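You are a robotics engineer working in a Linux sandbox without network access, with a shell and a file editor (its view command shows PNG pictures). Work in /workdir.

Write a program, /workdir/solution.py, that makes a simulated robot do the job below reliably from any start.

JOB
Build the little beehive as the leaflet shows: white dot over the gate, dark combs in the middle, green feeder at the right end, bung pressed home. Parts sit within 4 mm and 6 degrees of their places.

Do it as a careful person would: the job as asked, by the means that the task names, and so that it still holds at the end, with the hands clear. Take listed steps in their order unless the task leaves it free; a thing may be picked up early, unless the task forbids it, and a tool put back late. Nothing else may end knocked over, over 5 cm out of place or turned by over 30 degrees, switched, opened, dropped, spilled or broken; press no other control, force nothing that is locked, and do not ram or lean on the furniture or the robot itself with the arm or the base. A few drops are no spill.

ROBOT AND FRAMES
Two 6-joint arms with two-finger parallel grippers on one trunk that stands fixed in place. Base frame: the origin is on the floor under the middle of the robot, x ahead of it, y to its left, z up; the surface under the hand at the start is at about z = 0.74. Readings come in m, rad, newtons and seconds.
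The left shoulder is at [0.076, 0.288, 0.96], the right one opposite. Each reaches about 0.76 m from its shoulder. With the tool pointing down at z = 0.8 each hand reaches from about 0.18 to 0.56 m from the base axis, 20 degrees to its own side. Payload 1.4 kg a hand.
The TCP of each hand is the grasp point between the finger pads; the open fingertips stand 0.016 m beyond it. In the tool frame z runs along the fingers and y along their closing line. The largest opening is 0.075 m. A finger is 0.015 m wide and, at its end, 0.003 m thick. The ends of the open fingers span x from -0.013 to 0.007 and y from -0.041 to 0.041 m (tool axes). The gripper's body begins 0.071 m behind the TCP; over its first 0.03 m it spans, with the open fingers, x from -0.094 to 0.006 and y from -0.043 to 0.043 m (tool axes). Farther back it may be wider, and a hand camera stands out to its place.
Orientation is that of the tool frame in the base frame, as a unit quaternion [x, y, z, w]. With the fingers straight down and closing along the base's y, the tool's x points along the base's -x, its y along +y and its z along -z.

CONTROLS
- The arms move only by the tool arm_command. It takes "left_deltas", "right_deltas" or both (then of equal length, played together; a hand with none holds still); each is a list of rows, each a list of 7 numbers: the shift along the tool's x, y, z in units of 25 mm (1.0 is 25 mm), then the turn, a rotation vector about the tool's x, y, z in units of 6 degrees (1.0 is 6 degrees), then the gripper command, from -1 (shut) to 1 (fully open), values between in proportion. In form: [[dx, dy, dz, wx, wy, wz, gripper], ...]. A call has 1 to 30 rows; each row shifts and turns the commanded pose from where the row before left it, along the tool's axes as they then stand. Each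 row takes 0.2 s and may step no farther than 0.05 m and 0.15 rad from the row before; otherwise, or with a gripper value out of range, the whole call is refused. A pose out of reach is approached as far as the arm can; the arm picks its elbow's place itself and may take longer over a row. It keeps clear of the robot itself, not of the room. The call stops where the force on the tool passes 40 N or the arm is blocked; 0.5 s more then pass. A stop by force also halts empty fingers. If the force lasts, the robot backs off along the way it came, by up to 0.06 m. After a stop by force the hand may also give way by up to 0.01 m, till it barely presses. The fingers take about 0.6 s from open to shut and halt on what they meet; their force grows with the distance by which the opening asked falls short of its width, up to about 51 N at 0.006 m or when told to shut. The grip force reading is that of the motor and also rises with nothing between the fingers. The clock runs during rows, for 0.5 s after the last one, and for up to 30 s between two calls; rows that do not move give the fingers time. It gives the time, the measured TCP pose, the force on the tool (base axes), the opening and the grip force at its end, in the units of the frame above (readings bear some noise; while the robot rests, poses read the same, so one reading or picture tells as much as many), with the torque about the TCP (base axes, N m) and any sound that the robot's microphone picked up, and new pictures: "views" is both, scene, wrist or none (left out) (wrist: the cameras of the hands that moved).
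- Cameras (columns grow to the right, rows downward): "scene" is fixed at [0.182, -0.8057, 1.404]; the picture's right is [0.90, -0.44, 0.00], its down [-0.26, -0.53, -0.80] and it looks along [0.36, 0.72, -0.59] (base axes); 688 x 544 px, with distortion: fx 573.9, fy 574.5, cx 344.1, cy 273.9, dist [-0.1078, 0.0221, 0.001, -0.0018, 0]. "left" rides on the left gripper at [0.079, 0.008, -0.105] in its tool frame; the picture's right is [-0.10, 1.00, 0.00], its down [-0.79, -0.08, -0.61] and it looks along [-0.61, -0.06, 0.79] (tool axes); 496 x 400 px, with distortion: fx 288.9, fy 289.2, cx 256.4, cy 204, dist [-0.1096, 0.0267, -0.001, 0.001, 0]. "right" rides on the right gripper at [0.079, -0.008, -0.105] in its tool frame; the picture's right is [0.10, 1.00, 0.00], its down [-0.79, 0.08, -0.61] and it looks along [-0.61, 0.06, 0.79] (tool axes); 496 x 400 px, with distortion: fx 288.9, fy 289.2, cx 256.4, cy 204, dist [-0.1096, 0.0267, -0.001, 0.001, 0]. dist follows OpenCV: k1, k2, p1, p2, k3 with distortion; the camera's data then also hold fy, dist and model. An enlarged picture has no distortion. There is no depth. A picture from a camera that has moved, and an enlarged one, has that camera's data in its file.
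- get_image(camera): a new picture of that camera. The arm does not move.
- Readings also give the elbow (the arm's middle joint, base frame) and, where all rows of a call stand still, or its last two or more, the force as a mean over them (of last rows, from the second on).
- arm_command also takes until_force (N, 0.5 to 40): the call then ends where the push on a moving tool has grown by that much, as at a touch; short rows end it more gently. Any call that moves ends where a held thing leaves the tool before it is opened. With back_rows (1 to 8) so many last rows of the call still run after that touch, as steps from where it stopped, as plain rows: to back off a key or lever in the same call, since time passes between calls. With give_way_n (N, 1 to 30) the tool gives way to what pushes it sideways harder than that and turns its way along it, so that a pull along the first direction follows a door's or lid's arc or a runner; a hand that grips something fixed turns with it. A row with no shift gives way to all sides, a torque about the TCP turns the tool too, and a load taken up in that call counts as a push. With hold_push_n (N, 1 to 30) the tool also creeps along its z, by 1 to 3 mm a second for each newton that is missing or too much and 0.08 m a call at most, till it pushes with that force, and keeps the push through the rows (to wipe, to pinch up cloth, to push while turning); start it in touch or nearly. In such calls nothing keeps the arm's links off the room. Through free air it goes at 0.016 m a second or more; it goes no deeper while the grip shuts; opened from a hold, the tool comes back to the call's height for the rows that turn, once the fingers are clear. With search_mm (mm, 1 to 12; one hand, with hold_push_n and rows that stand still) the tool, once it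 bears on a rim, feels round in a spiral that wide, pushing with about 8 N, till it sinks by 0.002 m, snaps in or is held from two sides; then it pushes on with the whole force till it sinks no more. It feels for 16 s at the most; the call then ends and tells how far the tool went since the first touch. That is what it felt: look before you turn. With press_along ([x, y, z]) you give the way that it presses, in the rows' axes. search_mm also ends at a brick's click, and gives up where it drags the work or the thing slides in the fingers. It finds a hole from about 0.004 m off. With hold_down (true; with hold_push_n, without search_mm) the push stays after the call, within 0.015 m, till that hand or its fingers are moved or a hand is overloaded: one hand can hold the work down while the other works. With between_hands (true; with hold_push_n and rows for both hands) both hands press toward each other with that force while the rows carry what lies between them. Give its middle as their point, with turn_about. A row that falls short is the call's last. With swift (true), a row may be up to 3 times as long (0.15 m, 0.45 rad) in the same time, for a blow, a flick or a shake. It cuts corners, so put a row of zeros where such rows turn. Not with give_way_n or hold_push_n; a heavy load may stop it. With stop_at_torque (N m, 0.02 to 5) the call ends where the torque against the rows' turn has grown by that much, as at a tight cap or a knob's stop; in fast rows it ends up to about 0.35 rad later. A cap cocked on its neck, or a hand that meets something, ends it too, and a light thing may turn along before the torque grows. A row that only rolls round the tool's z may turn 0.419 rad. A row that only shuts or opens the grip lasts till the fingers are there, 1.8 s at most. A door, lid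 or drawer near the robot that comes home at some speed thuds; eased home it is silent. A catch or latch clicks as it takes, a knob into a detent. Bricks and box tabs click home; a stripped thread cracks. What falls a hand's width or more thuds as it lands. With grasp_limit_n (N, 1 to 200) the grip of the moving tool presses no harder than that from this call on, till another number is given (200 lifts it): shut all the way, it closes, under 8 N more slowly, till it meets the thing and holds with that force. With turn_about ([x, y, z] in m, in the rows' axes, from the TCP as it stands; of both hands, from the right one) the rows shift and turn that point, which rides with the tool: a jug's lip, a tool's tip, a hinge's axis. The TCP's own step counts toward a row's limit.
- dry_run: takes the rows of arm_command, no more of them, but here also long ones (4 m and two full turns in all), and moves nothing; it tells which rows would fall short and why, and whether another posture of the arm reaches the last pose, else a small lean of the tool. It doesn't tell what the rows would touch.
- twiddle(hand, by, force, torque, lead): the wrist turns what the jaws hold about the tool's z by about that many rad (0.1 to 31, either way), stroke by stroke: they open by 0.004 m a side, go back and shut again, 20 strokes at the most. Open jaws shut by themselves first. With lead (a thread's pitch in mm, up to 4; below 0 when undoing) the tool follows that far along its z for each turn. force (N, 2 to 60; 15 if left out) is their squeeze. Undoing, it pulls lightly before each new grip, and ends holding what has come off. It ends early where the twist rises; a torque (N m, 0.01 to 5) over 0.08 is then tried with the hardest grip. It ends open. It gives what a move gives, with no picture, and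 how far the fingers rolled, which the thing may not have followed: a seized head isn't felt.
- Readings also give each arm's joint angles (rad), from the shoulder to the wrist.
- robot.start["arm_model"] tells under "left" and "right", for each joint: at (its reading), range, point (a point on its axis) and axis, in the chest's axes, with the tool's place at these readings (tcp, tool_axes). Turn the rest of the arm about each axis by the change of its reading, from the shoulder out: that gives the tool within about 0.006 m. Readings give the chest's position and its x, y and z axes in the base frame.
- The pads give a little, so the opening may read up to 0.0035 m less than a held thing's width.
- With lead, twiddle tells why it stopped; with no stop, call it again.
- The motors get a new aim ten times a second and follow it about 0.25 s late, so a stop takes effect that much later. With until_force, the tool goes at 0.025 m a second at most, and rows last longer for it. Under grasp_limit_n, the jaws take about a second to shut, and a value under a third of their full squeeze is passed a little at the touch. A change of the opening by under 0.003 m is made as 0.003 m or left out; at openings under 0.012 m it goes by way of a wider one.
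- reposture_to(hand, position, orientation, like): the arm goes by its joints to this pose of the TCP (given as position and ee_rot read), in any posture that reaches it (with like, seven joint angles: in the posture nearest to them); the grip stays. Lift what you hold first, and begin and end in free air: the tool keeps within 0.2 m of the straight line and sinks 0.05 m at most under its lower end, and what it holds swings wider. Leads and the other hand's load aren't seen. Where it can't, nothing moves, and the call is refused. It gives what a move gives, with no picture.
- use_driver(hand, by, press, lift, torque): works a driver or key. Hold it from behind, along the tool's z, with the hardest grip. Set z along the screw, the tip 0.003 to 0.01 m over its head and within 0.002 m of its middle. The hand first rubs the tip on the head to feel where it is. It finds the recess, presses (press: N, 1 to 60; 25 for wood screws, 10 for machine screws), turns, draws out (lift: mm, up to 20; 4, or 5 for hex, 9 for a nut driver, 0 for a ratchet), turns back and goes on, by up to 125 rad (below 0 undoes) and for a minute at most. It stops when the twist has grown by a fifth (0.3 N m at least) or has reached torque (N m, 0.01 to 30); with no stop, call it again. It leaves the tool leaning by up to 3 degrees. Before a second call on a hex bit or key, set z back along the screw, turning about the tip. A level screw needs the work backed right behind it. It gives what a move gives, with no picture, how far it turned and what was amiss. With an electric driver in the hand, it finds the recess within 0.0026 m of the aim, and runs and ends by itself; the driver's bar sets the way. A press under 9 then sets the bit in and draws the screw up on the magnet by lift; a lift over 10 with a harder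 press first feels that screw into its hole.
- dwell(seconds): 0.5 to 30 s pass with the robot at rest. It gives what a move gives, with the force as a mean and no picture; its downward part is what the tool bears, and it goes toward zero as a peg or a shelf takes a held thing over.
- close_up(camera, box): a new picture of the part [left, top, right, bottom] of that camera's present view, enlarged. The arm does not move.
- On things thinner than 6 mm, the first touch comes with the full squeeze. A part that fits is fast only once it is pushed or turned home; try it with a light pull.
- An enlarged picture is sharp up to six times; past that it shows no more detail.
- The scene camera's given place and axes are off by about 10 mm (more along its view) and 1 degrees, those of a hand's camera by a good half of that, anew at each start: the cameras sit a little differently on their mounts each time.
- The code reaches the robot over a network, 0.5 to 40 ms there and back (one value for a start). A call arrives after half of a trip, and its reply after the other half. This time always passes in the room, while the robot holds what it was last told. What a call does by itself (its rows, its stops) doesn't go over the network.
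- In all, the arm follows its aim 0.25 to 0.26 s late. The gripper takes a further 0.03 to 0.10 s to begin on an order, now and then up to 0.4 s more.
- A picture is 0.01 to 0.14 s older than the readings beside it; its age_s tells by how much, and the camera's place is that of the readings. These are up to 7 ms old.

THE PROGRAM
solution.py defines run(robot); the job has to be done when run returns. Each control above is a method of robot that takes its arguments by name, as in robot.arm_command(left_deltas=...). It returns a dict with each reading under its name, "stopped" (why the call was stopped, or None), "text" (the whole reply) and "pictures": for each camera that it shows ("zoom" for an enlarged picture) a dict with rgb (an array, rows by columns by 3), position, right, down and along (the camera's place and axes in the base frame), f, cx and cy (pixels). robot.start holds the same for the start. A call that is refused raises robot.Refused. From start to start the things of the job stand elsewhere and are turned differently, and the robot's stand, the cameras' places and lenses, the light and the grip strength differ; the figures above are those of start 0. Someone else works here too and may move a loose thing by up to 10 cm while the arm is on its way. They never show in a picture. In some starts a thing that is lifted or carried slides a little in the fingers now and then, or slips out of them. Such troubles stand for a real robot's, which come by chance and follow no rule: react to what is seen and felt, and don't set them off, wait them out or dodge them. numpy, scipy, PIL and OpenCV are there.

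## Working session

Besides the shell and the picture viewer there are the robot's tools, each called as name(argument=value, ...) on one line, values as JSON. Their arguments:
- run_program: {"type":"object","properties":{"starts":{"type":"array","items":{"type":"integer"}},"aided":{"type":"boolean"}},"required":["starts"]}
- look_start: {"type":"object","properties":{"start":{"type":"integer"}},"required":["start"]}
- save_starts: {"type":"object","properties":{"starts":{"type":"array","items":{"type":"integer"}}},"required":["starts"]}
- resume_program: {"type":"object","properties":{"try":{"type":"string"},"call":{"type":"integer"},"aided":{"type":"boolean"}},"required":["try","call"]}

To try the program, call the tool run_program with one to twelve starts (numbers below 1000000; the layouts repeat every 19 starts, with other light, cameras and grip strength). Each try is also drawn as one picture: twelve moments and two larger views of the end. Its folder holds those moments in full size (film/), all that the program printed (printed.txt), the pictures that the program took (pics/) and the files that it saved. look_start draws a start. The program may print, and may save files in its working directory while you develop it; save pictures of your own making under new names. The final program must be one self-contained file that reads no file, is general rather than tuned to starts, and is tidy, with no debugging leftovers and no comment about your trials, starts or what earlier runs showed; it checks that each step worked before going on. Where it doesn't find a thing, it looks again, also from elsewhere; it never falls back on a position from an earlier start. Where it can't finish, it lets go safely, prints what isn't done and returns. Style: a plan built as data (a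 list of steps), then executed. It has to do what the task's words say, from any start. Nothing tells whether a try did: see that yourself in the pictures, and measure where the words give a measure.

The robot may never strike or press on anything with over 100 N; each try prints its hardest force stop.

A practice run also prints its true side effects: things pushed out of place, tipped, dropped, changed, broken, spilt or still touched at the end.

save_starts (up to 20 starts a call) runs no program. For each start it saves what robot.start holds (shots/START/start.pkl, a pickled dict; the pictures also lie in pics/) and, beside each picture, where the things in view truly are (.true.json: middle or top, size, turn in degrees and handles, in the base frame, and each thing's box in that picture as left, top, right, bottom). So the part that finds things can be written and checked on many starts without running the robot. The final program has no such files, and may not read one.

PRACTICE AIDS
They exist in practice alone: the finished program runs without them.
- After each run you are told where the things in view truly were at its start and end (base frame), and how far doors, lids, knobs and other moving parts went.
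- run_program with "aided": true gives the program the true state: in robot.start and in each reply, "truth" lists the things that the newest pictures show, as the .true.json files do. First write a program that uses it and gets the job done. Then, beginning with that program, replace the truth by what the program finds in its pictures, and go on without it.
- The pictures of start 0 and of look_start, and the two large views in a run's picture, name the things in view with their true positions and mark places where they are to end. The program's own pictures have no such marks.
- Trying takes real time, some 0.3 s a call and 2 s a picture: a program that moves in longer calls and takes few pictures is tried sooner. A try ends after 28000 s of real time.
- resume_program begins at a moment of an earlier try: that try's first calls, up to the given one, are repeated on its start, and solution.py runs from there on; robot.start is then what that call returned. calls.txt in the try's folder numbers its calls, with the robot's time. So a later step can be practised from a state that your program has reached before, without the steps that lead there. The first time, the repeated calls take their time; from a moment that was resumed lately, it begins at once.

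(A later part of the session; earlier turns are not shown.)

```bash
cd /workdir/dev; cat s4_arm.py
```

```text
from s3_see import *  #dev
import itertools

# ---------------------------------------------------------------- arms

OPEN = 0.075
CHOICES = np.array(list(itertools.product((0.0, 1.0), repeat=6)))
STIFFNESS = np.array([80.0, 80, 80, 10, 10, 10])
FLEX = 0.16  # how far the links give under a load, as a share of what the motors give
MASSES = ((1.4, 2), (1.2, 3), (0.4, 4), (0.9, 6))  # of each link, and how many joints bear it
LANDING = np.array([0.0010, 0.0025, 0.0025, 0.0022, 0.002, 0.002])  # how exactly each joint can be moved
MOST_URGE = np.array([0.008, 0.018, 0.018, 0.03, 0.03, 0.03])


class Mishap(Exception):
    """Something did not go as expected; the step is looked at anew."""


class Astray(Mishap):
    def __init__(self, part):
        super().__init__(f"the {part.name} is not where it was")
        self.part = part


def read_pose(reading, side):
    return pose(reading[side + "_position"], Rotation.from_quat(reading[side + "_ee_rot"]).as_matrix())


def camera_pose(picture):
    axes = np.c_[picture["right"], picture["down"], picture["along"]]
    return pose(picture["position"], Rotation.from_matrix(axes).as_matrix())


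def miss_of(T, goal):
    """The shift and turn, in the room's axes, that would take a pose to the goal."""
    return np.r_[goal[:3, 3] - T[:3, 3], rotvec(goal[:3, :3] @ T[:3, :3].T)]


class Servo:
    """Learns by how much the aims of an arm's joints must lead them, and where the commanded pose really is.

    State: per joint a bias, a dry friction, a friction that grows with the torque and a passing error;
    then the shift and turn of the commanded pose, and the weight in the hand.
    """
    PASSING, OFFSET, LOAD = slice(18, 24), slice(24, 30), 30

    def __init__(self, side, q):
        self.side = side
        self.x = np.r_[0, 2, -3, 0, 0, 0, 5, 6, 12, 8, 10.5, 11, 0, 140, 40, 60, 80, 0, np.zeros(13)] / 1000
        self.P = np.diag(np.r_[1.5, [4] * 5, 1.5, 3, 3, 3, 2, 2, 0, [35] * 4, 0, np.zeros(13)] ** 2) / 1e6
        self.command = fk(side, q)
        self.restart(q)

    def forget(self, where, sigma):
        self.x[where] = self.P[where] = self.P[:, where] = 0.0
        self.P[where, where] = np.diag(np.square(sigma)) if np.ndim(sigma) else sigma ** 2

    def restart(self, q):
        """The commanded pose has been set to the measured one: the less exactly, the farther off it was."""
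        length, angle = gap(self.command, fk(self.side, q))
        self.forget(self.OFFSET, [0.0015 + 0.15 * length] * 3 + [0.004 + 0.25 * angle] * 3)
        self.command, self.sense = fk(self.side, q), np.zeros(6)
        self.pivot = pose(self.command[:3, 3])

    def bear(self, weight):
        self.forget(self.LOAD, 0.25 * weight)
        self.x[self.LOAD] = weight

    def offset(self):
        return self.pivot @ nudge(self.x[self.OFFSET]) @ inv(self.pivot)

    def aim(self):
        return ik(self.side, self.offset() @ self.command)[0]

    def step(self, aim):
        """The next step of the commanded pose towards this aim, and whether it gets there."""
        before, goal = self.command, inv(self.offset()) @ fk(self.side, aim)
        length, angle = gap(before, goal)
        parts = int(max(length / 0.048, angle / 0.145)) + 1
        self.command = goal if parts == 1 else blend(before, goal, 1 / parts)
        return twist(before, self.command), parts == 1

    def terms(self, q, lever):
        """The lead per unit of each state; `lever` is the lead per newton in the hand."""
        T, points, axes = chain(self.side, q)
        middles = [*(points[1:4] + points[2:5]) / 2, apply(T, (-0.044, 0, -0.1))]
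        torque = sum(9.81 * mass * np.cross(axes, middle - points)[:, 2] * (np.arange(6) < joints)
                     for middle, (mass, joints) in zip(middles, MASSES))
        strain = np.abs(torque / STIFFNESS + self.x[self.LOAD] * lever)
        return np.c_[np.eye(6), np.diag(self.sense), np.diag(self.sense * strain), np.eye(6), np.zeros((6, 6)), lever]

    def pass_by(self, change):
        keep = np.ones(len(self.x))
        keep[self.PASSING] = np.exp(-np.abs(change) / 0.15 - np.linalg.norm(change) / 1.0)
        self.x, self.P = self.x * keep, self.P * keep * keep[:, None] + np.diag((1 - keep ** 2) * 0.003 ** 2)

    def urge(self, more):
        """Leads joints that stuck by that much more."""
        self.x[self.PASSING] = np.clip(self.x[self.PASSING] + more, -MOST_URGE, MOST_URGE)
        self.P[self.PASSING, self.PASSING] += np.diag(more ** 2)

    def learn(self, aim, q, lever, moved, free):
        """Learns from where an aim has brought the joints; a great surprise in `free` air is put down to the commanded pose."""
        H = self.terms(q, lever)
        surprise, J = (aim - q - H @ self.x)[moved], jacobian(self.side, aim)
        back = np.linalg.solve(J.T @ J + 1e-5 * np.eye(6), J.T)
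        H[:, self.OFFSET] = -back @ adjoint(inv(pose(fk(self.side, aim)[:3, 3])) @ self.pivot)
        H, loose = H[moved], 0.0007 * back[moved, :3]
        noise = loose @ loose.T + 0.0022 ** 2 * np.eye(len(H))
        self.nis = free * surprise @ np.linalg.solve(H @ self.P @ H.T + noise, surprise)  #dev
        if free and surprise @ np.linalg.solve(H @ self.P @ H.T + noise, surprise) > 100:
            self.P[self.OFFSET, self.OFFSET] += spread(10, 2)
        S = H @ self.P @ H.T + noise
        S += np.diag(np.maximum(surprise ** 2 / 4 - np.diag(S), 0))
        K = np.linalg.solve(S, H @ self.P).T
        self.x, self.P = self.x + K @ surprise, self.P - K @ S @ K.T


class Arm(Body):
    """A hand at its true pose; it learns how far its readings are off."""

    def __init__(self, side, robot, belief, on_reply):
        mount = inv(read_pose(robot.start, side)) @ camera_pose(robot.start["pictures"][side])
        super().__init__(side, palm_shape())
        self.side, self.robot, self.belief, self.on_reply = side, robot, belief, on_reply
        self.error = np.zeros(18)  # joint offsets; shift and tilt of the shoulder; a passing error of the hand
        self.camera = Body(side + " camera", None, mount, self)
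        self.fingers = [Body("finger", finger_shape(sign), None, self) for sign in (-1, 1)]
        self.limbs = [Body("limb", link_shape(*size)) for size in LIMBS]
        self.q, self.held = joints_of(side, robot.start[side + "_joint angles"]), None
        self.servo, self.flex, self.sagged = Servo(side, self.q), np.zeros(6), False
        usual = ik(side, pose(shoulder(side) + [0.35, 0, -0.1], tool_axes(0)))[0]
        mix = np.eye(18)
        mix[6:9, :6] = -jacobian(side, usual)[:3]
        sigma = np.r_[0.008, 0.012, 0.012, 0.055, 0.035, 0.05, [0.004] * 3, [0.007] * 3, [0.001] * 3, [0.003] * 3]
        self.unknown = mix @ np.diag(sigma ** 2) @ mix.T
        belief.reset(self, self.unknown)
        self.read(robot.start)
        self.opening = self.gap
        self.calibrate(View(robot.start["pictures"][side], self.camera))

    def calibrate(self, view):
        """Finds how the camera really sits on the hand from where it shows the fingers."""
        given, cov, tried = self.camera.local, spread((5, 5, 9), 0.45), []
        for shift in itertools.product((-0.006, 0, 0.006), (-0.007, 0, 0.007), (-0.012, 0, 0.012)):
            self.camera.local = given @ pose(shift)
            share, count, _ = Fit([view], self.fingers, self.fingers, [self.camera], cov).run(56).quality()
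            tried.append((share * count / (count + 20), self.camera.local[:3, 3]))
        self.camera.local = pose(max(tried, key=lambda each: each[0])[1], given[:3, :3])
        self.belief.reset(self.camera, cov)
        self.belief.absorb(self.belief.fit([view], self.fingers, self.fingers, 12))
        self.belief.fade(self.camera, np.ones(6), spread(0.4, 0.05))
        self.camera.shape = camera_shape(given, self.camera.local)

    def base(self):
        at = pose(shoulder(self.side))
        return at @ nudge(self.error[6:12]) @ inv(at)

    def pose_at(self, q):
        return self.base() @ fk(self.side, q + self.error[:6] + self.flex) @ nudge(self.error[12:])

    def joints_for(self, T):
        return ik(self.side, inv(self.base()) @ T @ inv(nudge(self.error[12:])), self.error[:6] + self.flex)

    def joints_at(self, q):
        """Points on the joints from the shoulder to the wrist."""
        return apply(self.base(), chain(self.side, q + self.error[:6])[1][..., 1:5, :])

    def link(self):
        turn = np.kron(np.eye(2), self.local[:3, :3].T)
        return np.hstack([turn @ jacobian(self.side, self.q + self.error[:6]),
                          adjoint(inv(self.local) @ pose(shoulder(self.side))), np.eye(6)])

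    def correct(self, change, found):
        self.error = self.error + change
        if found is not None:
            self.error[12:] = 0
            self.error[12:] = twist(self.pose_at(self.q), found)
        self.local = self.pose_at(self.q)

    def read(self, reading):
        side, before = self.side, self.q
        q = joints_of(side, reading[side + "_joint angles"])
        weight = np.array([7.0, 7, 7, 1, 1, 1])
        J, miss = jacobian(side, q) * weight[:, None], miss_of(fk(side, q), read_pose(reading, side)) * weight
        self.q = q + np.linalg.solve(J.T @ J + np.eye(6), J.T @ miss)
        self.gap = reading[side + "_finger_gap"]
        moved = np.linalg.norm(self.q - before)
        if moved > 0.002:
            self.servo.pass_by(self.q - before)
            keep = math.exp(-moved / 0.6)
            self.error[12:] *= keep
            self.unsettle((1 - keep ** 2) * spread(1.0, 0.2) + spread(0.2, 0.04), keep)
        self.flex = -FLEX * self.effort(self.q, self.servo.x[Servo.LOAD] * UP)
        self.local = self.pose_at(self.q)
        for finger, sign in zip(self.fingers, (-1, 1)):
            finger.local = pose((0, sign * self.gap / 2, 0))
        points, across = self.joints_at(self.q), rz(self.q[0])[:, 1]
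        for limb, a, b in zip(self.limbs, points, points[1:]):
            limb.local = pose(a, np.c_[np.cross(across, unit(b - a)), across, unit(b - a)])

    def effort(self, q, force):
        """How far the aim must lead each joint to put a force on what the hand holds."""
        T, points, axes = chain(self.side, q + self.error[:6])
        middle = T[:3, 3] if self.held is None else apply(T @ self.held.local, self.held.shape.centre)
        return np.cross(axes, middle - points) @ force / STIFFNESS

    def bodies(self):
        return [self, self.camera] + self.fingers + self.limbs

    def unsettle(self, cov, keep=1.0):
        """Adds to the doubt about where the hand is just now."""
        full = np.zeros((18, 18))
        full[12:, 12:] = cov
        self.belief.fade(self, np.r_[np.ones(12), np.full(6, keep)], full)

    def send(self, aims):
        """Plays joint aims as rows. An arm that sags far under its load counts as blocked in a call's last row; that is no mishap."""
        fingers = np.clip(2 * self.opening / OPEN - 1, -1, 1)
        while aims:
            rows = []
            while aims and len(rows) < 30:
                step, there = self.servo.step(aims[0])
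                rows.append(np.r_[step[:3] / 0.025, step[3:] / math.radians(6), fingers].tolist())
                aims = aims[1:] if there else aims
            reply = self.robot.arm_command(**{self.side + "_deltas": rows})
            self.on_reply(reply)
            stop = reply["stopped"] or ""
            self.sagged = f"row {len(rows)} " in stop and "blocked;" in stop
            if stop or "out of reach" in reply["text"]:
                self.servo.restart(self.q)
            if stop and not self.sagged:
                raise Mishap(stop)

    def led(self, q, push=0.0):
        """The aim that brings the joints to these readings, and then presses down with so many newtons."""
        lever = self.effort(q, UP)
        return np.clip(q + self.servo.terms(q, lever) @ self.servo.x - push * lever, LOW + 0.012, HIGH - 0.012)

    def learn(self, aim, sense, free=False):
        """Learns from the joints that were drawn to where they are, in this sense, by this aim."""
        if min(aim[2], self.q[2]) > BEND + 0.2 and not self.sagged:
            self.servo.sense = sense
            self.servo.learn(aim, self.q, self.effort(self.q, UP), sense != 0, free)
            self.servo.nis > 30 and getattr(self.robot, 'say', print)('NIS', self.side, round(self.servo.nis))  #dev
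            self.servo.sense = np.zeros(6)

    def arrive(self, aims, q):
        """Plays aims that lead to these joint readings, waits, and takes the strain off; tells the aim at rest."""
        self.servo.sense = np.zeros(6)
        rest = self.led(q)
        self.send(aims + [aims[-1], aims[-1], (aims[-1] + rest) / 2, rest])
        return rest

    def follow(self, path, learn=True, free=True):
        """Goes through joint readings, one a row, aiming ahead of each joint by its friction."""
        start, last, aims = self.q, self.q, []
        for q in path:
            self.servo.sense = np.clip(self.servo.sense + (q - last) / 0.002, -1, 1)
            aims.append(self.led(q))
            last = q
        sense = np.trunc(1.1 * self.servo.sense) * (np.abs(path - start).max(0) > 0.004)
        self.arrive(aims, last)
        if learn:
            self.learn(aims[-1], sense, free)

    def glide(self, goal, step=0.012, learn=True):
        """Goes straight to a pose."""
        length, angle = gap(self.T, goal)
        n = int(max(length, angle / 3) / step) + 2
        q, margin = self.joints_for(np.array([blend(self.T, goal, (k + 1) / n) for k in range(n)]))
        if margin.min() < -0.06:
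            raise Mishap("out of reach")
        self.follow(q, learn, free=False)

    def motions(self, offset):
        """How each joint moves a pose that rides on the hand."""
        J = jacobian(self.side, self.q + self.error[:6])
        J[:3] += np.cross(J[3:].T, self.T[:3, :3] @ offset[:3, 3]).T
        return J

    def settle(self, goal, within, offset=np.eye(4), tries=8, hover=0.0):
        """Brings a pose that rides on the hand to the goal, moving no more joints than is worth it.

        With `hover` it stays that far above, on the arc along which the shoulder alone will dip it to the goal.
        """
        within = np.r_[np.array(within[:3]) / 1000, np.radians(within[3:])]
        axes = np.kron(np.eye(2), rz(-yaw_of(goal)) if goal[2, 2] > 0.9 else rz(-self.q[0] + self.q[5])) / within[:, None]
        more = np.zeros(6)
        if self.joints_for(shifted(goal, hover * UP) @ inv(offset))[1] < -0.03:
            raise Mishap("out of reach")
        for left in range(tries, -1, -1):
            J, before, shear = self.motions(offset), self.q, np.eye(6)
            if hover:
                shear[:, 2] = np.where(np.arange(6) == 2, 1.0, -J[:, 1] / J[2, 1])
            miss = axes @ (shear @ miss_of(self.T @ offset, goal) + np.r_[hover * UP, 0, 0, 0])
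            if np.abs(miss).max() < 1 or not left:
                return np.abs(miss).max()
            A = (axes @ shear @ J) * CHOICES[:, None]
            steps = np.linalg.solve(A.transpose(0, 2, 1) @ A + 400 * np.eye(6), (miss @ A)[..., None])
            cost = ((miss - (A @ steps)[..., 0]) ** 2).sum(1) + ((A * LANDING) ** 2).sum((1, 2)) + 0.02 * CHOICES.sum(1)
            step = np.clip(steps[1 + cost[1:].argmin(), :, 0], -0.1, 0.1)
            sense = self.servo.sense = np.sign(np.round(step, 6))
            aim = self.led(before + step)
            rest = self.arrive([(aim + self.servo.aim()) / 2, aim], before + step)
            moved = self.q - before
            slid = (np.abs(moved) > 0.004) & (moved * sense <= 0)
            stuck = (moved * sense < 0.3 * np.abs(step)) & ~slid
            self.learn(np.where(slid, rest, aim), np.where(slid, np.sign(moved), sense * ~stuck))
            more = stuck * np.minimum(0.5 * (np.abs(step) + more) + 1.3 * LANDING, MOST_URGE / 2)
            self.servo.urge(more * sense)

    def ease_to(self, aim, step=0.025, back=False):
        last = self.servo.aim()
        way = list(np.linspace(last, aim, int(np.abs(aim - last).max() / step) + 3)[1:]) + [aim]
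        self.send(way + (way[::-1] + [last] if back else []))

    def dip(self, q, offset, depth):
        """Lowers a pose that rides on the hand by the shoulder alone; friction holds the other joints."""
        self.servo.sense = np.eye(6)[1]
        self.ease_to(self.led(q - depth / self.motions(offset)[2, 1] * self.servo.sense), 0.015)

    def press(self, force, q):
        """Presses down on what the hand bears on at these joint readings."""
        self.servo.sense = np.clip(-force * self.effort(q, UP) / 0.004, -1, 1)
        self.ease_to(self.led(q, force * (1 + FLEX)))

    def push(self, force, q):
        """Presses like that for a moment only."""
        self.servo.sense = np.clip(-force * self.effort(q, UP) / 0.004, -1, 1)
        aim = self.led(q, force * (1 + FLEX))
        self.ease_to(aim, max(0.04, np.abs(aim - self.servo.aim()).max() / 9), back=True)

    def relax(self, q, weight=0.0):
        """Rests at these joint readings."""
        self.servo.sense = np.zeros(6)
        self.servo.bear(weight)
        self.ease_to(self.led(q), 0.04)

    def grip(self, opening):
        self.opening = opening
        self.send([self.servo.aim()] * 3)
```

```bash
cd /workdir/dev; cat s6_plan.py
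```

```text
from s5_find import *  #dev

# ---------------------------------------------------------------- the parts, and how to hold them

LEANS = (12, 25, 35, 45, 54, 62, 70)
ROUND = range(0, 360, 20)
LIFT, SLIDE = False, True
TIP = (3, 0, 12)


def hand_spheres(opening):
    """Centres and radii of spheres that cover a hand."""
    body = [(-44, 0, -120, 33), (-44, 0, -165, 36), (-44, 0, -225, 42), (10, 0, -114, 10), (35, 0, -114, 10), (60, 0, -114, 11)]
    body += [(x, y, z, 8) for x, z in ((85.5, -106.5), (88.5, -123.5), (78.5, -116.5), (95.5, -113.5)) for y in (-12, 12)]
    body += [(x, y, -78, 17) for x in (-82, -44, -7) for y in (-29, 0, 29)]
    finger = [(x, 14, -62, 9) for x in (-69, -46, -23, 0)] + [(x, 12, -46, 8) for x in (-53, -26, 1)]
    finger += [(-38, 8, -30, 6.5), (2, 8, -30, 6.5)]
    tip = [(-22, 3.3, -12, 3.3), (5, 3.3, -12, 3.3), (-13, 2.5, 0, 2.5), (5, 2.5, 0, 2.5), (-3.5, 1.5, 14, 1.5), (5.4, 1.5, 14, 1.5)]
    rows = np.array(body + [(x, s * (y + 500 * opening), z, r) for x, y, z, r in finger + tip for s in (-1, 1)]) / 1000
    return rows[:, :3], rows[:, 3]


CENTRES, RADII = hand_spheres(0)
FINGERS = CENTRES[:, 2] > -0.04
RADII, COUNTS = RADII + np.where(FINGERS, -0.003, 0.002), np.where(FINGERS, 2.0, 1.0)


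def distances(P, bodies, far=0.07):
    """How far points are from the nearest body, up to `far`."""
    flat_P = P.reshape(-1, 3)
    d = np.full(len(flat_P), far)
    low = np.nonzero(flat_P[:, 2] < max([apply(b.T, b.shape.corners)[:, 2].max() for b in bodies] + [-9]) + far)[0]
    x, y, z = flat_P[low].T.copy()
    for body in bodies:
        box = apply(body.T, body.shape.corners)
        (x0, y0, z0), (x1, y1, z1) = box.min(0) - far, box.max(0) + far
        near = low[(x > x0) & (x < x1) & (y > y0) & (y < y1) & (z > z0) & (z < z1)]
        for chunk in np.array_split(near, len(near) // 20000 + 1) if len(near) else ():
            d[chunk] = np.minimum(d[chunk], body.shape.depth(apply(inv(body.T), flat_P[chunk])))
    return d.reshape(P.shape[:-1])


def carried(T, P):
    """Points (..., n, 3) that ride on poses (..., 4, 4)."""
    return P @ np.swapaxes(T[..., :3, :3], -1, -2) + T[..., None, :3, 3]


def raised(T, height):
    T = T.copy()
    T[..., 2, 3] += height
    return T


def crowding(clear):
    """The cost of passing this close to something."""
    return np.where(clear < 0, np.inf, 2.5 * np.maximum(1 - clear / 0.014, 0) ** 2)


class Kind:
    """A sort of part: its shape, how many ways round it looks the same, its weight, and its grasps.

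    Each spot is (point, headings, width, opening, cost, whether the part may only be slid), in mm and degrees;
    `pad` is the point between the fingers that goes there.
    """

    def __init__(self, shape, turns=1, weight=0.0, rise=0.03, spots=(), pad=(0, 0, 0), passable=False, skews=()):
        self.shape, self.turns, self.weight, self.rise, self.skews = shape, turns, weight, rise, skews
        self.round = turns > 2
        size = shape.hi - shape.lo
        grid = [np.linspace(a, b, int(n / 0.022) + 2) for a, b, n in zip(shape.lo, shape.hi, size)]
        P = np.stack(np.meshgrid(*grid), -1).reshape(-1, 3)
        self.skin = P[((P == shape.lo) | (P == shape.hi)).any(1)]
        rows = [(pose(np.array(point) / 1000, tool_axes(*np.radians([heading, lean]))) @ pose(np.array(pad) / -1000),
                 width / 1000, opening / 1000, cost + (lean / 48) ** 2, slide)
                for point, headings, width, opening, cost, slide in spots for heading in headings for lean in LEANS]
        if rows:
            G, width, opening, cost, slide = (np.array(column) for column in zip(*rows))
            spheres = np.array([hand_spheres(each)[0] for each in opening])
            P = carried(G, spheres)
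            own = np.min([distances(P + UP * h, [Body("", shape, np.eye(4))]) for h in (0, 0.02, 0.045)], 0) - RADII
            cost = cost + crowding(own[:, ~FINGERS].min(1))
            ok = np.isfinite(cost)
            self.G, self.width, self.opening, self.cost, self.slide, self.spheres, P = (
                each[ok] for each in (G, width, opening, cost, slide, spheres, P))
            apart = np.array([(np.linalg.norm(p[:, None] - P[:, None], axis=3) - RADII - RADII[:, None]).min((1, 2))
                              for p in P]) if passable else None
            self.clash = None if apart is None else crowding(0.5 * (apart - 0.016))

    def unlike(self, G):
        """How far each grasp is from this one."""
        return ((self.G - G) ** 2).sum((1, 2)) / 0.05 + ((self.G - G)[:, :3, 3] ** 2).sum(1) / 0.02 ** 2

    def nearest(self, G):
        """The grasp for lifting that is most like this one."""
        return np.where(self.slide, np.inf, self.unlike(G)).argmin()

    def skewed(self, angle):
        """The grasps with the hand turned about the upright; it reaches farther, for the closing fingers squeeze the part outward."""
        S = self.G.copy()
        S[:, :3, 3] += 0.035 * abs(angle) ** 1.5 * unit(self.G[:, :3, 2] * (1, 1, 0))
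        S[:, :3, :3] = rz(angle) @ self.G[:, :3, :3]
        return S

    def copies(self, T):
        """The poses in which the part looks the same."""
        return np.array([T @ flat(0, 0, 0, 2 * math.pi * k / self.turns) for k in range(self.turns)])


def frame_kind(shape):
    spots = [((0, y, 99), (h,), 18, 31, (y / 36) ** 2, LIFT)
             for h in (90, -90) for y in np.sign(h) * np.array([-42, -28, -14, 0, 20])]
    return Kind(shape, 2, 0.8, 0.11, spots, passable=True)


def make_kinds():
    posts = [((x, -68, 36), (0, 90, 180, 270), 20, 42, cost, way) for x in (-34, 34) for cost, way in ((8, LIFT), (0, SLIDE))]
    rails = [((x, 96.6, 36), (0, 180), 11, 34, 1, SLIDE) for x in (-70, 0, 70)]
    rails += [((x, y, 36), (90, 270), 11, 34, 1, SLIDE) for x in (-124.8, 124.8) for y in (-15, 50)]
    walls = [((x, y, 100), (0, 180), 14, 40, (x / 40) ** 2, LIFT) for x in (-68, -34, 0, 34, 68) for y in (-66, 66)]
    walls += [((x, y, 98), (90, 270), 14, 40, 3 + abs(y) / 20, LIFT) for x in (-111, 111) for y in (-30, 0, 30)]
    handle = [((x, 0, 85), (0, 180), 20, 46, (x / 30) ** 2, LIFT) for x in (-39, -30, -16, 0, 16, 30, 39)]
    handle += [((x, 0, 93), (0, 180), 20, 46, 0, SLIDE) for x in (-24, 0, 24)]
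    return {
        "floor": Kind(floor_shape(), 1, 3.5, 0.025, posts + rails),
        "gate": Kind(gate_shape(), 2, 0.2, 0.035, [((x, 0, 36), (0, 180), 8, 32, abs(x) / 8, LIFT) for x in (-12, 0, 12)]),
        "box": Kind(box_shape(), 1, 3.6, 0.05, walls),
        "comb": frame_kind(frame_shape(DARK, 9.9)),
        "foundation": frame_kind(frame_shape(PINE, 1)),
        "feeder": frame_kind(feeder_shape()),
        "crown board": Kind(crown_shape(), 2, 1.3, 0.03, [((0, 0, 15), ROUND, 52, 75, 0, LIFT)], TIP),
        "bung": Kind(bung_shape(), len(ROUND), 0.2, 0.04, [((0, 0, 22), ROUND, 38, 58, 0, LIFT)], TIP),
        "roof": Kind(roof_shape(), 2, 3.5, 0.075, handle, passable=True, skews=(15, 28, 40, 50)),
        "frame": Kind(any_frame_shape(), 2),
        "rack": Kind(rack_shape(), 2), "gate block": Kind(holder_shape(), 2), "leaflet": Kind(leaflet_shape())}


class Part(Body):
    def __init__(self, name, kind, T):
        super().__init__(name, kind.shape, T)
        self.kind, self.snapped, self.pushes, self.haunts = kind, False, 0, []
        self.troubled, self.alarms = False, 0  # whether handling it went wrong; how often it seemed to have been moved
        self.sureness = 0.0 if name in ("floor", "box", "frame") else np.inf  # of its way round, or a frame's sort
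        self.votes = np.zeros(3)


# ---------------------------------------------------------------- planning

HANDS = tuple(SIDE)
REGRASP, HANDOVER = 9.0, 6.0
SKIMP = 0.015  # by how much less than usual a part may be lifted at the end of an arm's reach


def spacing(T, shape, bodies):
    """The least gap, seen from above, between a shape's outline at poses (..., 4, 4) and the bodies' outlines."""
    mine = carried(T, shape.corners)[..., :2]
    least = np.full(T.shape[:-2], 1.0)
    for body in bodies:
        theirs = apply(body.T, body.shape.corners)[:, :2]
        axes = np.concatenate([np.broadcast_to(body.T[:2, :3], T[..., :2, :3].shape), T[..., :2, :3]], -1)
        axes = axes / np.maximum(np.linalg.norm(axes, axis=-2, keepdims=True), 0.3)
        a, b = mine @ axes, theirs @ axes
        apart = np.maximum(a.min(-2) - b.max(-2), b.min(-2) - a.max(-2))
        least = np.minimum(least, np.where(np.linalg.norm(axes, axis=-2) > 0.9, apart, -1).max(-1))
    return least


def level_poses(x, y, z, yaw):
    x, y, z, yaw = np.broadcast_arrays(x, y, z, yaw)
    T = np.tile(np.eye(4), x.shape + (1, 1))
    T[..., 0, 0], T[..., 0, 1], T[..., 1, 0], T[..., 1, 1] = np.cos(yaw), -np.sin(yaw), np.sin(yaw), np.cos(yaw)
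    T[..., :3, 3] = np.stack([x, y, z], -1)
    return T


class Planner:
    """Chooses grasps, resting places on the way and the hive's site, from what the arms can reach."""

    def __init__(self, arms, room, parts):
        self.arms, self.room, self.parts, self.rng = arms, room, parts, np.random.default_rng(0)
        self.table, self.shunned, self.least_toil = None, {}, -np.inf
        self.daring = False  # whether to make do with the last of the arms' reach, and with less room

    def map_table(self, seen):
        """Notes the area that the things stand on and, from the points seen of it, where the table begins."""
        used = np.vstack([apply(part.T, part.shape.corners)[:, :2] for part in self.parts])
        self.table = ConvexHull(used).equations
        near = min(np.percentile(seen[:, 0], 0.1), used[:, 0].min()) - 0.015
        self.room[0].local = pose((max(near - self.room[0].shape.lo[0], 0.0), 0, 0))

    def others(self, part):
        """The parts that stay behind when this one is taken."""
        return [other for other in self.parts if part not in other.line() and not isinstance(other.line()[-1], Arm)]

    def on_table(self, T, shape):
        """Whether the shape keeps to the area that the things stood on at first, which is surely table."""
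        P = carried(T, shape.corners)[..., :2]
        return (P @ self.table[:, :2].T + self.table[:, 2]).max((-1, -2)) < 0.02

    def holding(self, kind, stations, bodies, rise, itself=(), spheres=None, spare=0.07):
        """The cost [station, hand, grasp] of holding a part at each station, and of lifting it straight up.

        It rises steeply where a joint has less than `spare` (rad) left.
        """
        T = (stations[:, None] if stations.ndim == 3 else stations) @ kind.G
        cost = np.empty((len(T), 2, len(kind.G)))
        above, barely = (raised(T, np.where(kind.slide, 0.03, max(height, 0.04))) for height in (rise, rise - SKIMP))
        for h, arm in enumerate(self.arms.values()):
            margin, least = arm.joints_for(T)[1], -0.01 if self.daring else 0.02
            ok = margin > least
            margin[ok] = np.minimum(margin[ok], arm.joints_for(above[ok])[1] + 0.02)
            cost[:, h] = np.where(margin > least, 3 * np.maximum(1 - margin / 0.3, 0) ** 2 + 200 * np.maximum(spare - margin, 0), np.inf)
            short = ok & (margin <= least)
            cost[:, h][short] = np.where(arm.joints_for(barely[short])[1] > least - 0.02, 6 + 200 * spare, np.inf)
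        s, g = np.nonzero(np.isfinite(cost).any(1))
        P = carried(T[s, g], kind.spheres[g] if spheres is None else spheres)
        d = np.minimum(distances(P, bodies), distances(P + 0.035 * UP, bodies))
        d = np.minimum(d, distances(P, itself) + np.where(FINGERS, -0.002, 0.008))
        cost[s, :, g] += crowding(((d - RADII) * COUNTS).min(1) / (1 + kind.weight / 5) + 0.003 * self.daring)[:, None]
        return cost + kind.cost / 2

    def stuck(self, part, stations):
        """The cost [station, 1, grasp] of sliding: infinite where something stands in the straight way."""
        start, others, t = part.T, self.others(part), np.linspace(0.15, 0.85, 6)[:, None]
        turn = wrap(np.arctan2(stations[:, 1, 0], stations[:, 0, 0]) - yaw_of(start))
        p = start[:3, 3] + t[..., None] * (stations[:, :3, 3] - start[:3, 3])
        way = level_poses(p[..., 0], p[..., 1], TABLE_Z, yaw_of(start) + t * turn)
        free = (spacing(way, part.shape, others) > min(0.004, spacing(start, part.shape, others))).all(0)
        return np.where(part.kind.slide & ~free[:, None, None], np.inf, 0)

    def picking(self, part, starts):
        """The cost [hand, grasp] of taking a part, and the turn by which the closing fingers are to set it straight."""
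        kind, others = part.kind, self.others(part)
        riders = [other for other in self.parts if other.parent is part]
        cost = self.holding(kind, starts, others + riders + self.room, kind.rise).min(0)
        skew = np.zeros(cost.shape)
        for angle in np.radians([s * a for a in kind.skews for s in (-1, 1)]):
            turned = starts[:, None] @ kind.skewed(angle) @ np.linalg.inv(kind.G)
            wide = self.holding(kind, turned, others + self.room, kind.rise, [part], hand_spheres(OPEN)[0])
            room = spacing(turned, kind.shape, others)[:, None]
            wide = (wide + np.where(room > -0.012, 450 * np.maximum(0.012 - room, 0), np.inf)).min(0) + 2.5 + 10 * angle ** 2
            cost, skew = np.minimum(cost, wide), np.where(wide < cost, angle, skew)
        return cost + self.shunned.get(part, 0.0), skew

    def shun(self, part, hand, g):
        """Makes a grasp that failed, and those much like it, less attractive."""
        alike, part.troubled = np.exp(-part.kind.unlike(part.kind.G[g])), True
        self.shunned[part] = self.shunned.get(part, 0.0) + 2.5 * np.outer(np.array(HANDS) == hand, alike)

    def table_stations(self, part, count):
        """Free places on the table near a part, upright."""
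        n = 6000
        x, y = (part.T[:2, 3] + self.rng.normal(size=(n, 2)) * self.rng.uniform(0.02, 0.16, (n, 1))).T
        T = level_poses(x, y, TABLE_Z, self.rng.uniform(0, 2 * math.pi, n))
        return T[self.on_table(T, part.shape) & (spacing(T, part.shape, self.others(part)) > 0.02)][:count]

    def air_stations(self, part):
        """Places between the two arms where a part may change hands."""
        T = level_poses(*np.meshgrid((0.35, 0.4, 0.45), (-0.06, 0, 0.06), (0.87, 0.92, 0.96), np.radians(range(0, 360, 20))))
        T = T.reshape(-1, 4, 4)
        return T[distances(carried(T, part.kind.skin), self.others(part) + self.room).min(1) > 0.04]

    def ways(self, part, starts, far):
        """All ways of coming to hold a part: rounds of (cost [hand, grasp], the moves that lead to each)."""
        kind, others = part.kind, self.others(part)
        if isinstance(part.parent, Arm):
            cost = np.full((2, len(kind.G)), np.inf)
            cost[HANDS.index(part.parent.side), kind.nearest(inv(part.local))] = 0.0
            rounds = [(cost, lambda h, g: [])]
        else:
            cost, skew = self.picking(part, starts)
            rounds = [(cost, lambda h, g: [("take", HANDS[h], g, skew[h, g])])]
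        if not far:
            return rounds
        table = self.table_stations(part, 260)
        at_table = self.holding(kind, table, others + self.room, kind.rise)
        moved = 8 * np.linalg.norm(table[:, :2, 3] - part.T[:2, 3], axis=1)

        def regrasp(cost, moves, extra):
            down = (cost + at_table + extra).reshape(len(table), -1)
            up = (down.min(1) + moved + REGRASP)[:, None, None] + at_table

            def trace(h, g):
                s = up[:, h, g].argmin()
                return moves(*np.unravel_index(down[s].argmin(), cost.shape)) + [("put", table[s]), ("take", HANDS[h], g, 0)]
            return up.min(0), trace

        def handover(cost, moves):
            taking = at_air + self.shunned.get(part, 0.0) + HANDOVER
            across = (cost + at_air)[:, ::-1, :, None] + kind.clash + taking[:, :, None, :]

            def trace(h, g):
                s, first = np.unravel_index(across[:, h, :, g].argmin(), across[:, h, :, g].shape)
                return moves(1 - h, first) + [("pass", air[s], HANDS[h], g)]
            return across.min((0, 2)), trace

        if len(table):
            rounds.append(regrasp(*rounds[0], self.stuck(part, table)))
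            rounds.append(regrasp(*rounds[1], 0.0))
        if kind.clash is not None:
            air = self.air_stations(part)
            at_air = self.holding(kind, air, others + self.room, 0.0) + np.where(kind.slide, np.inf, 0)
            rounds += [handover(*each) for each in rounds] if len(air) else []
        return rounds

    def route(self, part, goal, afresh=False):
        """The cheapest list of moves that brings a part to its goal, or None; `afresh` asks for another grasp."""
        kind, others, goals, moves = part.kind, self.others(part), part.kind.copies(goal), None
        for far, self.daring in ((False, False), (True, False), (True, True)):
            placing = self.holding(kind, goals, others + self.room, kind.rise, spheres=hand_spheres(kind.width.max())[0])
            placing += np.where(kind.slide & (goal[2, 3] > TABLE_Z + 0.005), np.inf, 0)
            placing += self.stuck(part, goals)
            rounds = self.ways(part, part.T[None], far)
            total = np.array([cost + placing for cost, _ in rounds])
            total[0] += 30 * afresh
            if total.min() < (np.inf if far else REGRASP):
                k, s, h, g = np.unravel_index(total.argmin(), total.shape)
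                self.last = total.min()  #dev
                moves = rounds[k][1](h, g) + [("put", goals[s])]
                break
        self.daring = False
        return moves

    def site(self, jobs, leeway):
        """Where to build: the pose of the floor from which all (part, place on the floor) are easiest to do.

        The floor may stay where it is if that costs no more than `leeway` over the site that was chosen before.
        """
        floor = jobs[0][0]
        ways = [[cost for cost, _ in self.ways(part, part.kind.copies(part.T), not part.kind.round)] for part, _ in jobs]
        if self.toil(floor.T[None], jobs, ways, True, 0.08) < self.least_toil + leeway:
            return floor.T

        def free(spots, most):
            heaps = [level_poses(*some.T[:2], TABLE_Z, some[:, 2]) for some in np.array_split(spots, len(spots) // 20000 + 1)]
            heaps = [T[self.on_table(T, floor.shape)] for T in heaps]
            return np.concatenate([T[spacing(T, floor.shape, self.others(floor)) > 0.008] for T in heaps])[:most]

        def best(sites, count, hindered=True):
            toil = [self.toil(sites[k:k + 200], jobs, ways, hindered) for k in range(0, len(sites), 200)]
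            return sites[np.argsort(np.concatenate(toil))[:count]]

        spots = self.rng.uniform((0.42, -0.15, -math.pi), (0.76, 0.3, math.pi), (300000, 3))
        sites = free(spots[np.argsort(spots[:, 0] + self.rng.exponential(0.15, len(spots)))], 2500)
        sites = best(best(np.concatenate([floor.T[None], sites]), 80, False), 5)
        for _ in range(3):
            spots = np.array([(*site[:2, 3], yaw_of(site)) for site in sites] * 100)
            sites = best(np.concatenate([sites, free(spots + self.rng.normal(size=spots.shape) * (0.008, 0.008, 0.07), 40)]), 5)
        self.least_toil = self.toil(sites[:1], jobs, ways, True)[0]
        return sites[0]

    def toil(self, sites, jobs, ways, hindered, spare=0.12):
        """The cost of building at each site; `hindered` counts in how the hive there hinders taking the parts."""
        floor = jobs[0][0]
        built, waiting = [], self.others(floor)
        total = 3 * np.maximum(1 - spacing(sites, floor.shape, waiting) / 0.03, 0) ** 2
        for (part, place), (direct, *roundabout) in zip(jobs, ways):
            kind, waiting = part.kind, [other for other in waiting if other is not part]
            roundabout = np.minimum(np.min(roundabout + [direct + 30], 0), 60.0)
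            if hindered and part is not floor:
                P = carried(np.linalg.inv(sites)[:, None] @ part.T @ kind.G, kind.spheres)
                free, direct = direct.min(), direct + crowding(((distances(P, built) - RADII) * COUNTS).min(-1))[:, None]
                roundabout = roundabout + np.minimum(direct.min((1, 2), keepdims=True), 99) - min(free, 99)
            inside = crowding((distances(carried(place @ kind.G, kind.spheres), built) - RADII)[:, ~FINGERS].min(1))
            placing = self.holding(kind, sites @ place, waiting + self.room, kind.rise, spare=spare) + inside
            placing += self.stuck(part, sites) if part is floor else np.where(kind.slide, np.inf, 0)
            stays = (sites == part.T).all((1, 2))
            total += np.where(stays, 0.0, np.minimum((np.minimum(direct, roundabout) + placing).min((1, 2)), 200))
            built.append(Body("", part.shape, place))
            self.detail = (self.detail if len(built) > 1 else []) + [total.copy()]  #dev
        self.best, self.detail = total.min(), np.diff(np.array(self.detail)[:, total.argmin()], prepend=0)  #dev
        return total

    def figure(self, arm, q):
        """Centres and radii of spheres that cover an arm at joint readings (..., 6)."""
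        centres, radii = hand_spheres(arm.gap if arm.held else max(arm.gap, arm.opening))
        elbow, wrist = np.moveaxis(arm.joints_at(q)[..., 1:3, :], -2, 0)
        forearm = np.stack([elbow + t * (wrist - elbow) for t in (0, 0.25, 0.5, 0.75, 1)], -2)
        return np.concatenate([carried(arm.pose_at(q), centres), forearm], -2), np.r_[radii, np.full(5, 0.055)]

    @staticmethod
    def headroom(arm, T, height):
        """How far a hand is to rise straight up from a pose: that high, or as little less as its reach asks."""
        heights = np.linspace(height, height - SKIMP - 0.005, 9)
        margin = arm.joints_for(np.array([raised(T, each) for each in heights]))[1]
        return heights[np.minimum(margin, 0).argmax()]

    def clearance(self, arm):
        """How far a hand, with what it holds, is from the things on the table."""
        P, radii = self.figure(arm, arm.q)
        if arm.held:
            P, radii = np.r_[P, apply(arm.held.T, arm.held.kind.skin)], np.r_[radii, np.zeros(len(arm.held.kind.skin))]
        return (distances(P, self.others(arm.held) + self.room[:1]) - radii).min()

    def refuge(self, arm):
        """The nearest place on the table where the hand can put down what it holds, or else the one it came from."""
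        part = arm.held
        table = self.table_stations(part, 260)
        cost = self.holding(part.kind, table, self.others(part) + self.room, 0.0)
        cost = cost[:, HANDS.index(arm.side), part.kind.nearest(inv(part.local))]
        if not np.isfinite(cost).any():
            for parent, T in part.haunts[::-1]:
                if parent is None and arm.joints_for(T @ inv(part.local))[1] > -0.02:
                    return T
            raise Mishap(f"no room for the {part.name}")
        return table[(cost + 8 * np.linalg.norm(table[:, :2, 3] - part.T[:2, 3], axis=1)).argmin()]

    def landing(self, part):
        """Where a part would first touch something if it were lowered straight down."""
        drops = np.arange(0, 0.4, 0.003)
        clear = distances(apply(part.T, part.kind.skin) - drops[:, None, None] * UP, self.others(part) + self.room)
        return raised(part.T, -drops[(clear.min(1) < 0).argmax()])

    def parking(self, arm, eye, watched):
        """Joint readings at which an arm is out of the way, and hides few of these points from the scene camera."""
        side = SIDE[arm.side]
        T = np.array([pose(shoulder(arm.side) + [r * math.cos(a), r * math.sin(a), z], tool_axes(a + roll, lean))
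                      for a in side * np.radians([15, 35, 55, 75, 95]) for r in (0.22, 0.28) for z in (0.0, 0.05)
                      for lean in (0.1, 0.4) for roll in (-1.2, 0, 1.2)])
        q, margin = arm.joints_for(T)
        P, radii = self.figure(arm, q)
        aside = ((P - eye) ** 2).sum(-1)[..., None] - ((P - eye) @ unit(watched - eye).T) ** 2
        hidden = (aside < (radii[:, None] + 0.01) ** 2).any(1).mean(1)
        clear = (distances(P, self.room) - radii).min(1)
        return q[(hidden + 0.012 * np.abs(q[:, [0, 5]]).sum(1) + (margin < 0.15) + (clear < 0.02)).argmin()]

    def obstacles(self, arm):
        other = self.arms[OTHER[arm.side]]
        return self.others(arm.held) + self.room + other.bodies() + ([] if other.held is None else [other.held])

    def vantage(self, arm, part):
        """A pose from which a hand's camera has a part's broad side in plain view."""
        shape, bodies = part.shape, self.obstacles(arm)
        target, corners = apply(part.T, shape.centre), apply(part.T, shape.corners)
        at = shoulder(arm.side) + [(r * math.cos(a), r * math.sin(a), z) for a in np.radians(range(-75, 76, 15))
                                   for r in (0.25, 0.33, 0.41, 0.5) for z in (-0.09, -0.02, 0.05, 0.12)]
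        T = np.array([pose(p, tool_axes(math.atan2(y, x), np.clip(math.acos(-z) - 0.17, 0, 1.25)))
                      for p, (x, y, z) in zip(at, unit(target - at))])
        q, margin = arm.joints_for(T)
        P, radii = self.figure(arm, q)
        T = T[(margin > 0.1) & ((distances(P, bodies, 0.11) - radii).min(1) > 0.045)]
        if not len(T):
            raise Mishap(f"no view of the {part.name}")
        eyes, screens = (T @ arm.camera.local)[:, :3, 3], [body for body in bodies if body is not part]
        hidden = [(cast(eye, unit(corners - eye), screens)[0] < np.linalg.norm(corners - eye, axis=1) - 0.01).mean() for eye in eyes]
        facing = np.abs(unit(target - eyes) @ part.T[:3, (shape.hi - shape.lo)[:2].argmin()])
        return T[(np.linalg.norm(target - eyes, axis=1) / 0.3 - 1.5 * facing + 3 * np.array(hidden)).argmin()]

    def path(self, arm, goal, slide=False):
        """Joint readings, one a row, that lead to the goal's clear of everything, keeping a held part level."""
        held, start, bodies = arm.held, arm.q, self.obstacles(arm)
        ends = arm.pose_at(np.array([start, goal]))
        ups = held.local[:3, 2] if held else None
        t = np.linspace(0, 4, 33)
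        hats = np.maximum(1 - np.abs(t[:, None] - np.arange(5)), 0)

        def trace(knots):
            """Knots (..., 3, 6) hold the progress, a shift, a turn and a lean, on top of the straight way in joints."""
            u = hats[:, 1:4] @ knots[..., :1] + hats[:, 4:]
            bump = hats[:, 1:4] @ knots[..., 1:]
            T = arm.pose_at(start + u * (goal - start))
            if held:
                want = unit((1 - u) * (ends[0, :3, :3] @ ups) + u * (ends[1, :3, :3] @ ups))
                turn = Rotation.from_rotvec(np.cross(T[..., :3, :3] @ ups, want).reshape(-1, 3))
                T[..., :3, :3] = turn.as_matrix().reshape(T[..., :3, :3].shape) @ T[..., :3, :3]
            else:
                T[..., :3, :3] = T[..., :3, :3] @ Rotation.from_rotvec(bump.reshape(-1, 5)[:, 4:] * [0, 1, 0]).as_matrix().reshape(T[..., :3, :3].shape)
            T[..., :3, :3] = level_poses(0, 0, 0, bump[..., 3])[..., :3, :3] @ T[..., :3, :3]
            T[..., :3, 3] += bump[..., :3]
            if slide:
                T[..., 2, 3] = ends[0, 2, 3] + u[..., 0] * (ends[1, 2, 3] - ends[0, 2, 3])
            q, margin = arm.joints_for(T)
            P, radii = self.figure(arm, q)
            clear = (distances(P, bodies) - radii).min(-1)
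            if held:
                skin = carried(T @ held.local, held.kind.skin)
                clear = np.minimum(clear, distances(skin, [b for b in bodies if not (slide and b is self.room[0])]).min(-1))
            steps = np.linalg.norm(np.diff(T[..., :3, 3], axis=-2), axis=-1) + 0.12 * np.abs(np.diff(q, axis=-2)).max(-1)
            gone = np.pad(np.cumsum(steps, -1), [(0, 0)] * (steps.ndim - 1) + [(1, 0)])
            slope = 0.0 if slide else 0.2
            need = np.minimum(clear[..., :1] + slope * gone, clear[..., -1:] + slope * (gone[..., -1:] - gone))
            need = np.minimum(need - 0.003, 0.003 if slide else 0.016)
            reach = np.minimum(0.05, np.minimum(margin[..., :1], margin[..., -1:]) - 0.01)
            wrong = np.maximum(need - clear, 0) + 0.2 * np.maximum(reach - margin, 0) + np.maximum(steps.max(-1) - 0.09, 0)[..., None]
            near = (np.maximum(1 - clear[..., 1:] / 0.035, 0) ** 2 * steps).sum(-1)
            return gone[..., -1] + 4 * near + 60 * wrong.sum(-1), wrong.max(-1), q, gone, clear

        best = np.zeros((3, 6))
        best[:, 0] = (0.25, 0.5, 0.75)
        cost, wrong, q, gone, clear = trace(best)
        sigma = np.array([0.15, 0.05, 0.05, 0.05, 0.2, 0.2]) * (0.4 if slide else 1.0)
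        for attempt in range(14):
            if wrong <= 0 and (cost < 1.35 * gone[-1] or attempt >= 4):
                break
            scale = self.rng.uniform(0.1, 1.0 if attempt % 4 < 2 else 0.4, (40, 1, 1))
            knots = best + sigma * scale * (self.rng.normal(size=(40, 3, 6)) + self.rng.normal(size=(40, 1, 6)))
            if attempt == 0:
                knots[:20, :, 0] = (0.02, 0.5, 0.98)
                knots[:20, :, 3] = np.linspace(0.02, 0.17, 20)[:, None]
                knots[:20:2, :, [1, 2, 4, 5]] = 0
            knots[..., 0] = np.clip(knots[..., 0], 0, 1)
            tried = trace(knots)
            k = tried[0].argmin()
            if tried[0][k] < cost:
                best, (cost, wrong, q, gone, clear) = knots[k], (each[k] for each in tried)
        if wrong > 0.004:
            raise Mishap("no free way")
        pace = np.minimum(np.clip(0.9 * clear, 0.014, 0.045), 0.012 + 0.35 * np.minimum(gone, gone[-1] - gone))
        rows = np.r_[0, np.cumsum(np.diff(gone) / pace[1:] + 1e-9)]
        at = np.linspace(0, rows[-1], int(rows[-1]) + 3)[1:]
        return np.stack([np.interp(at, rows, each) for each in q.T], -1)
```

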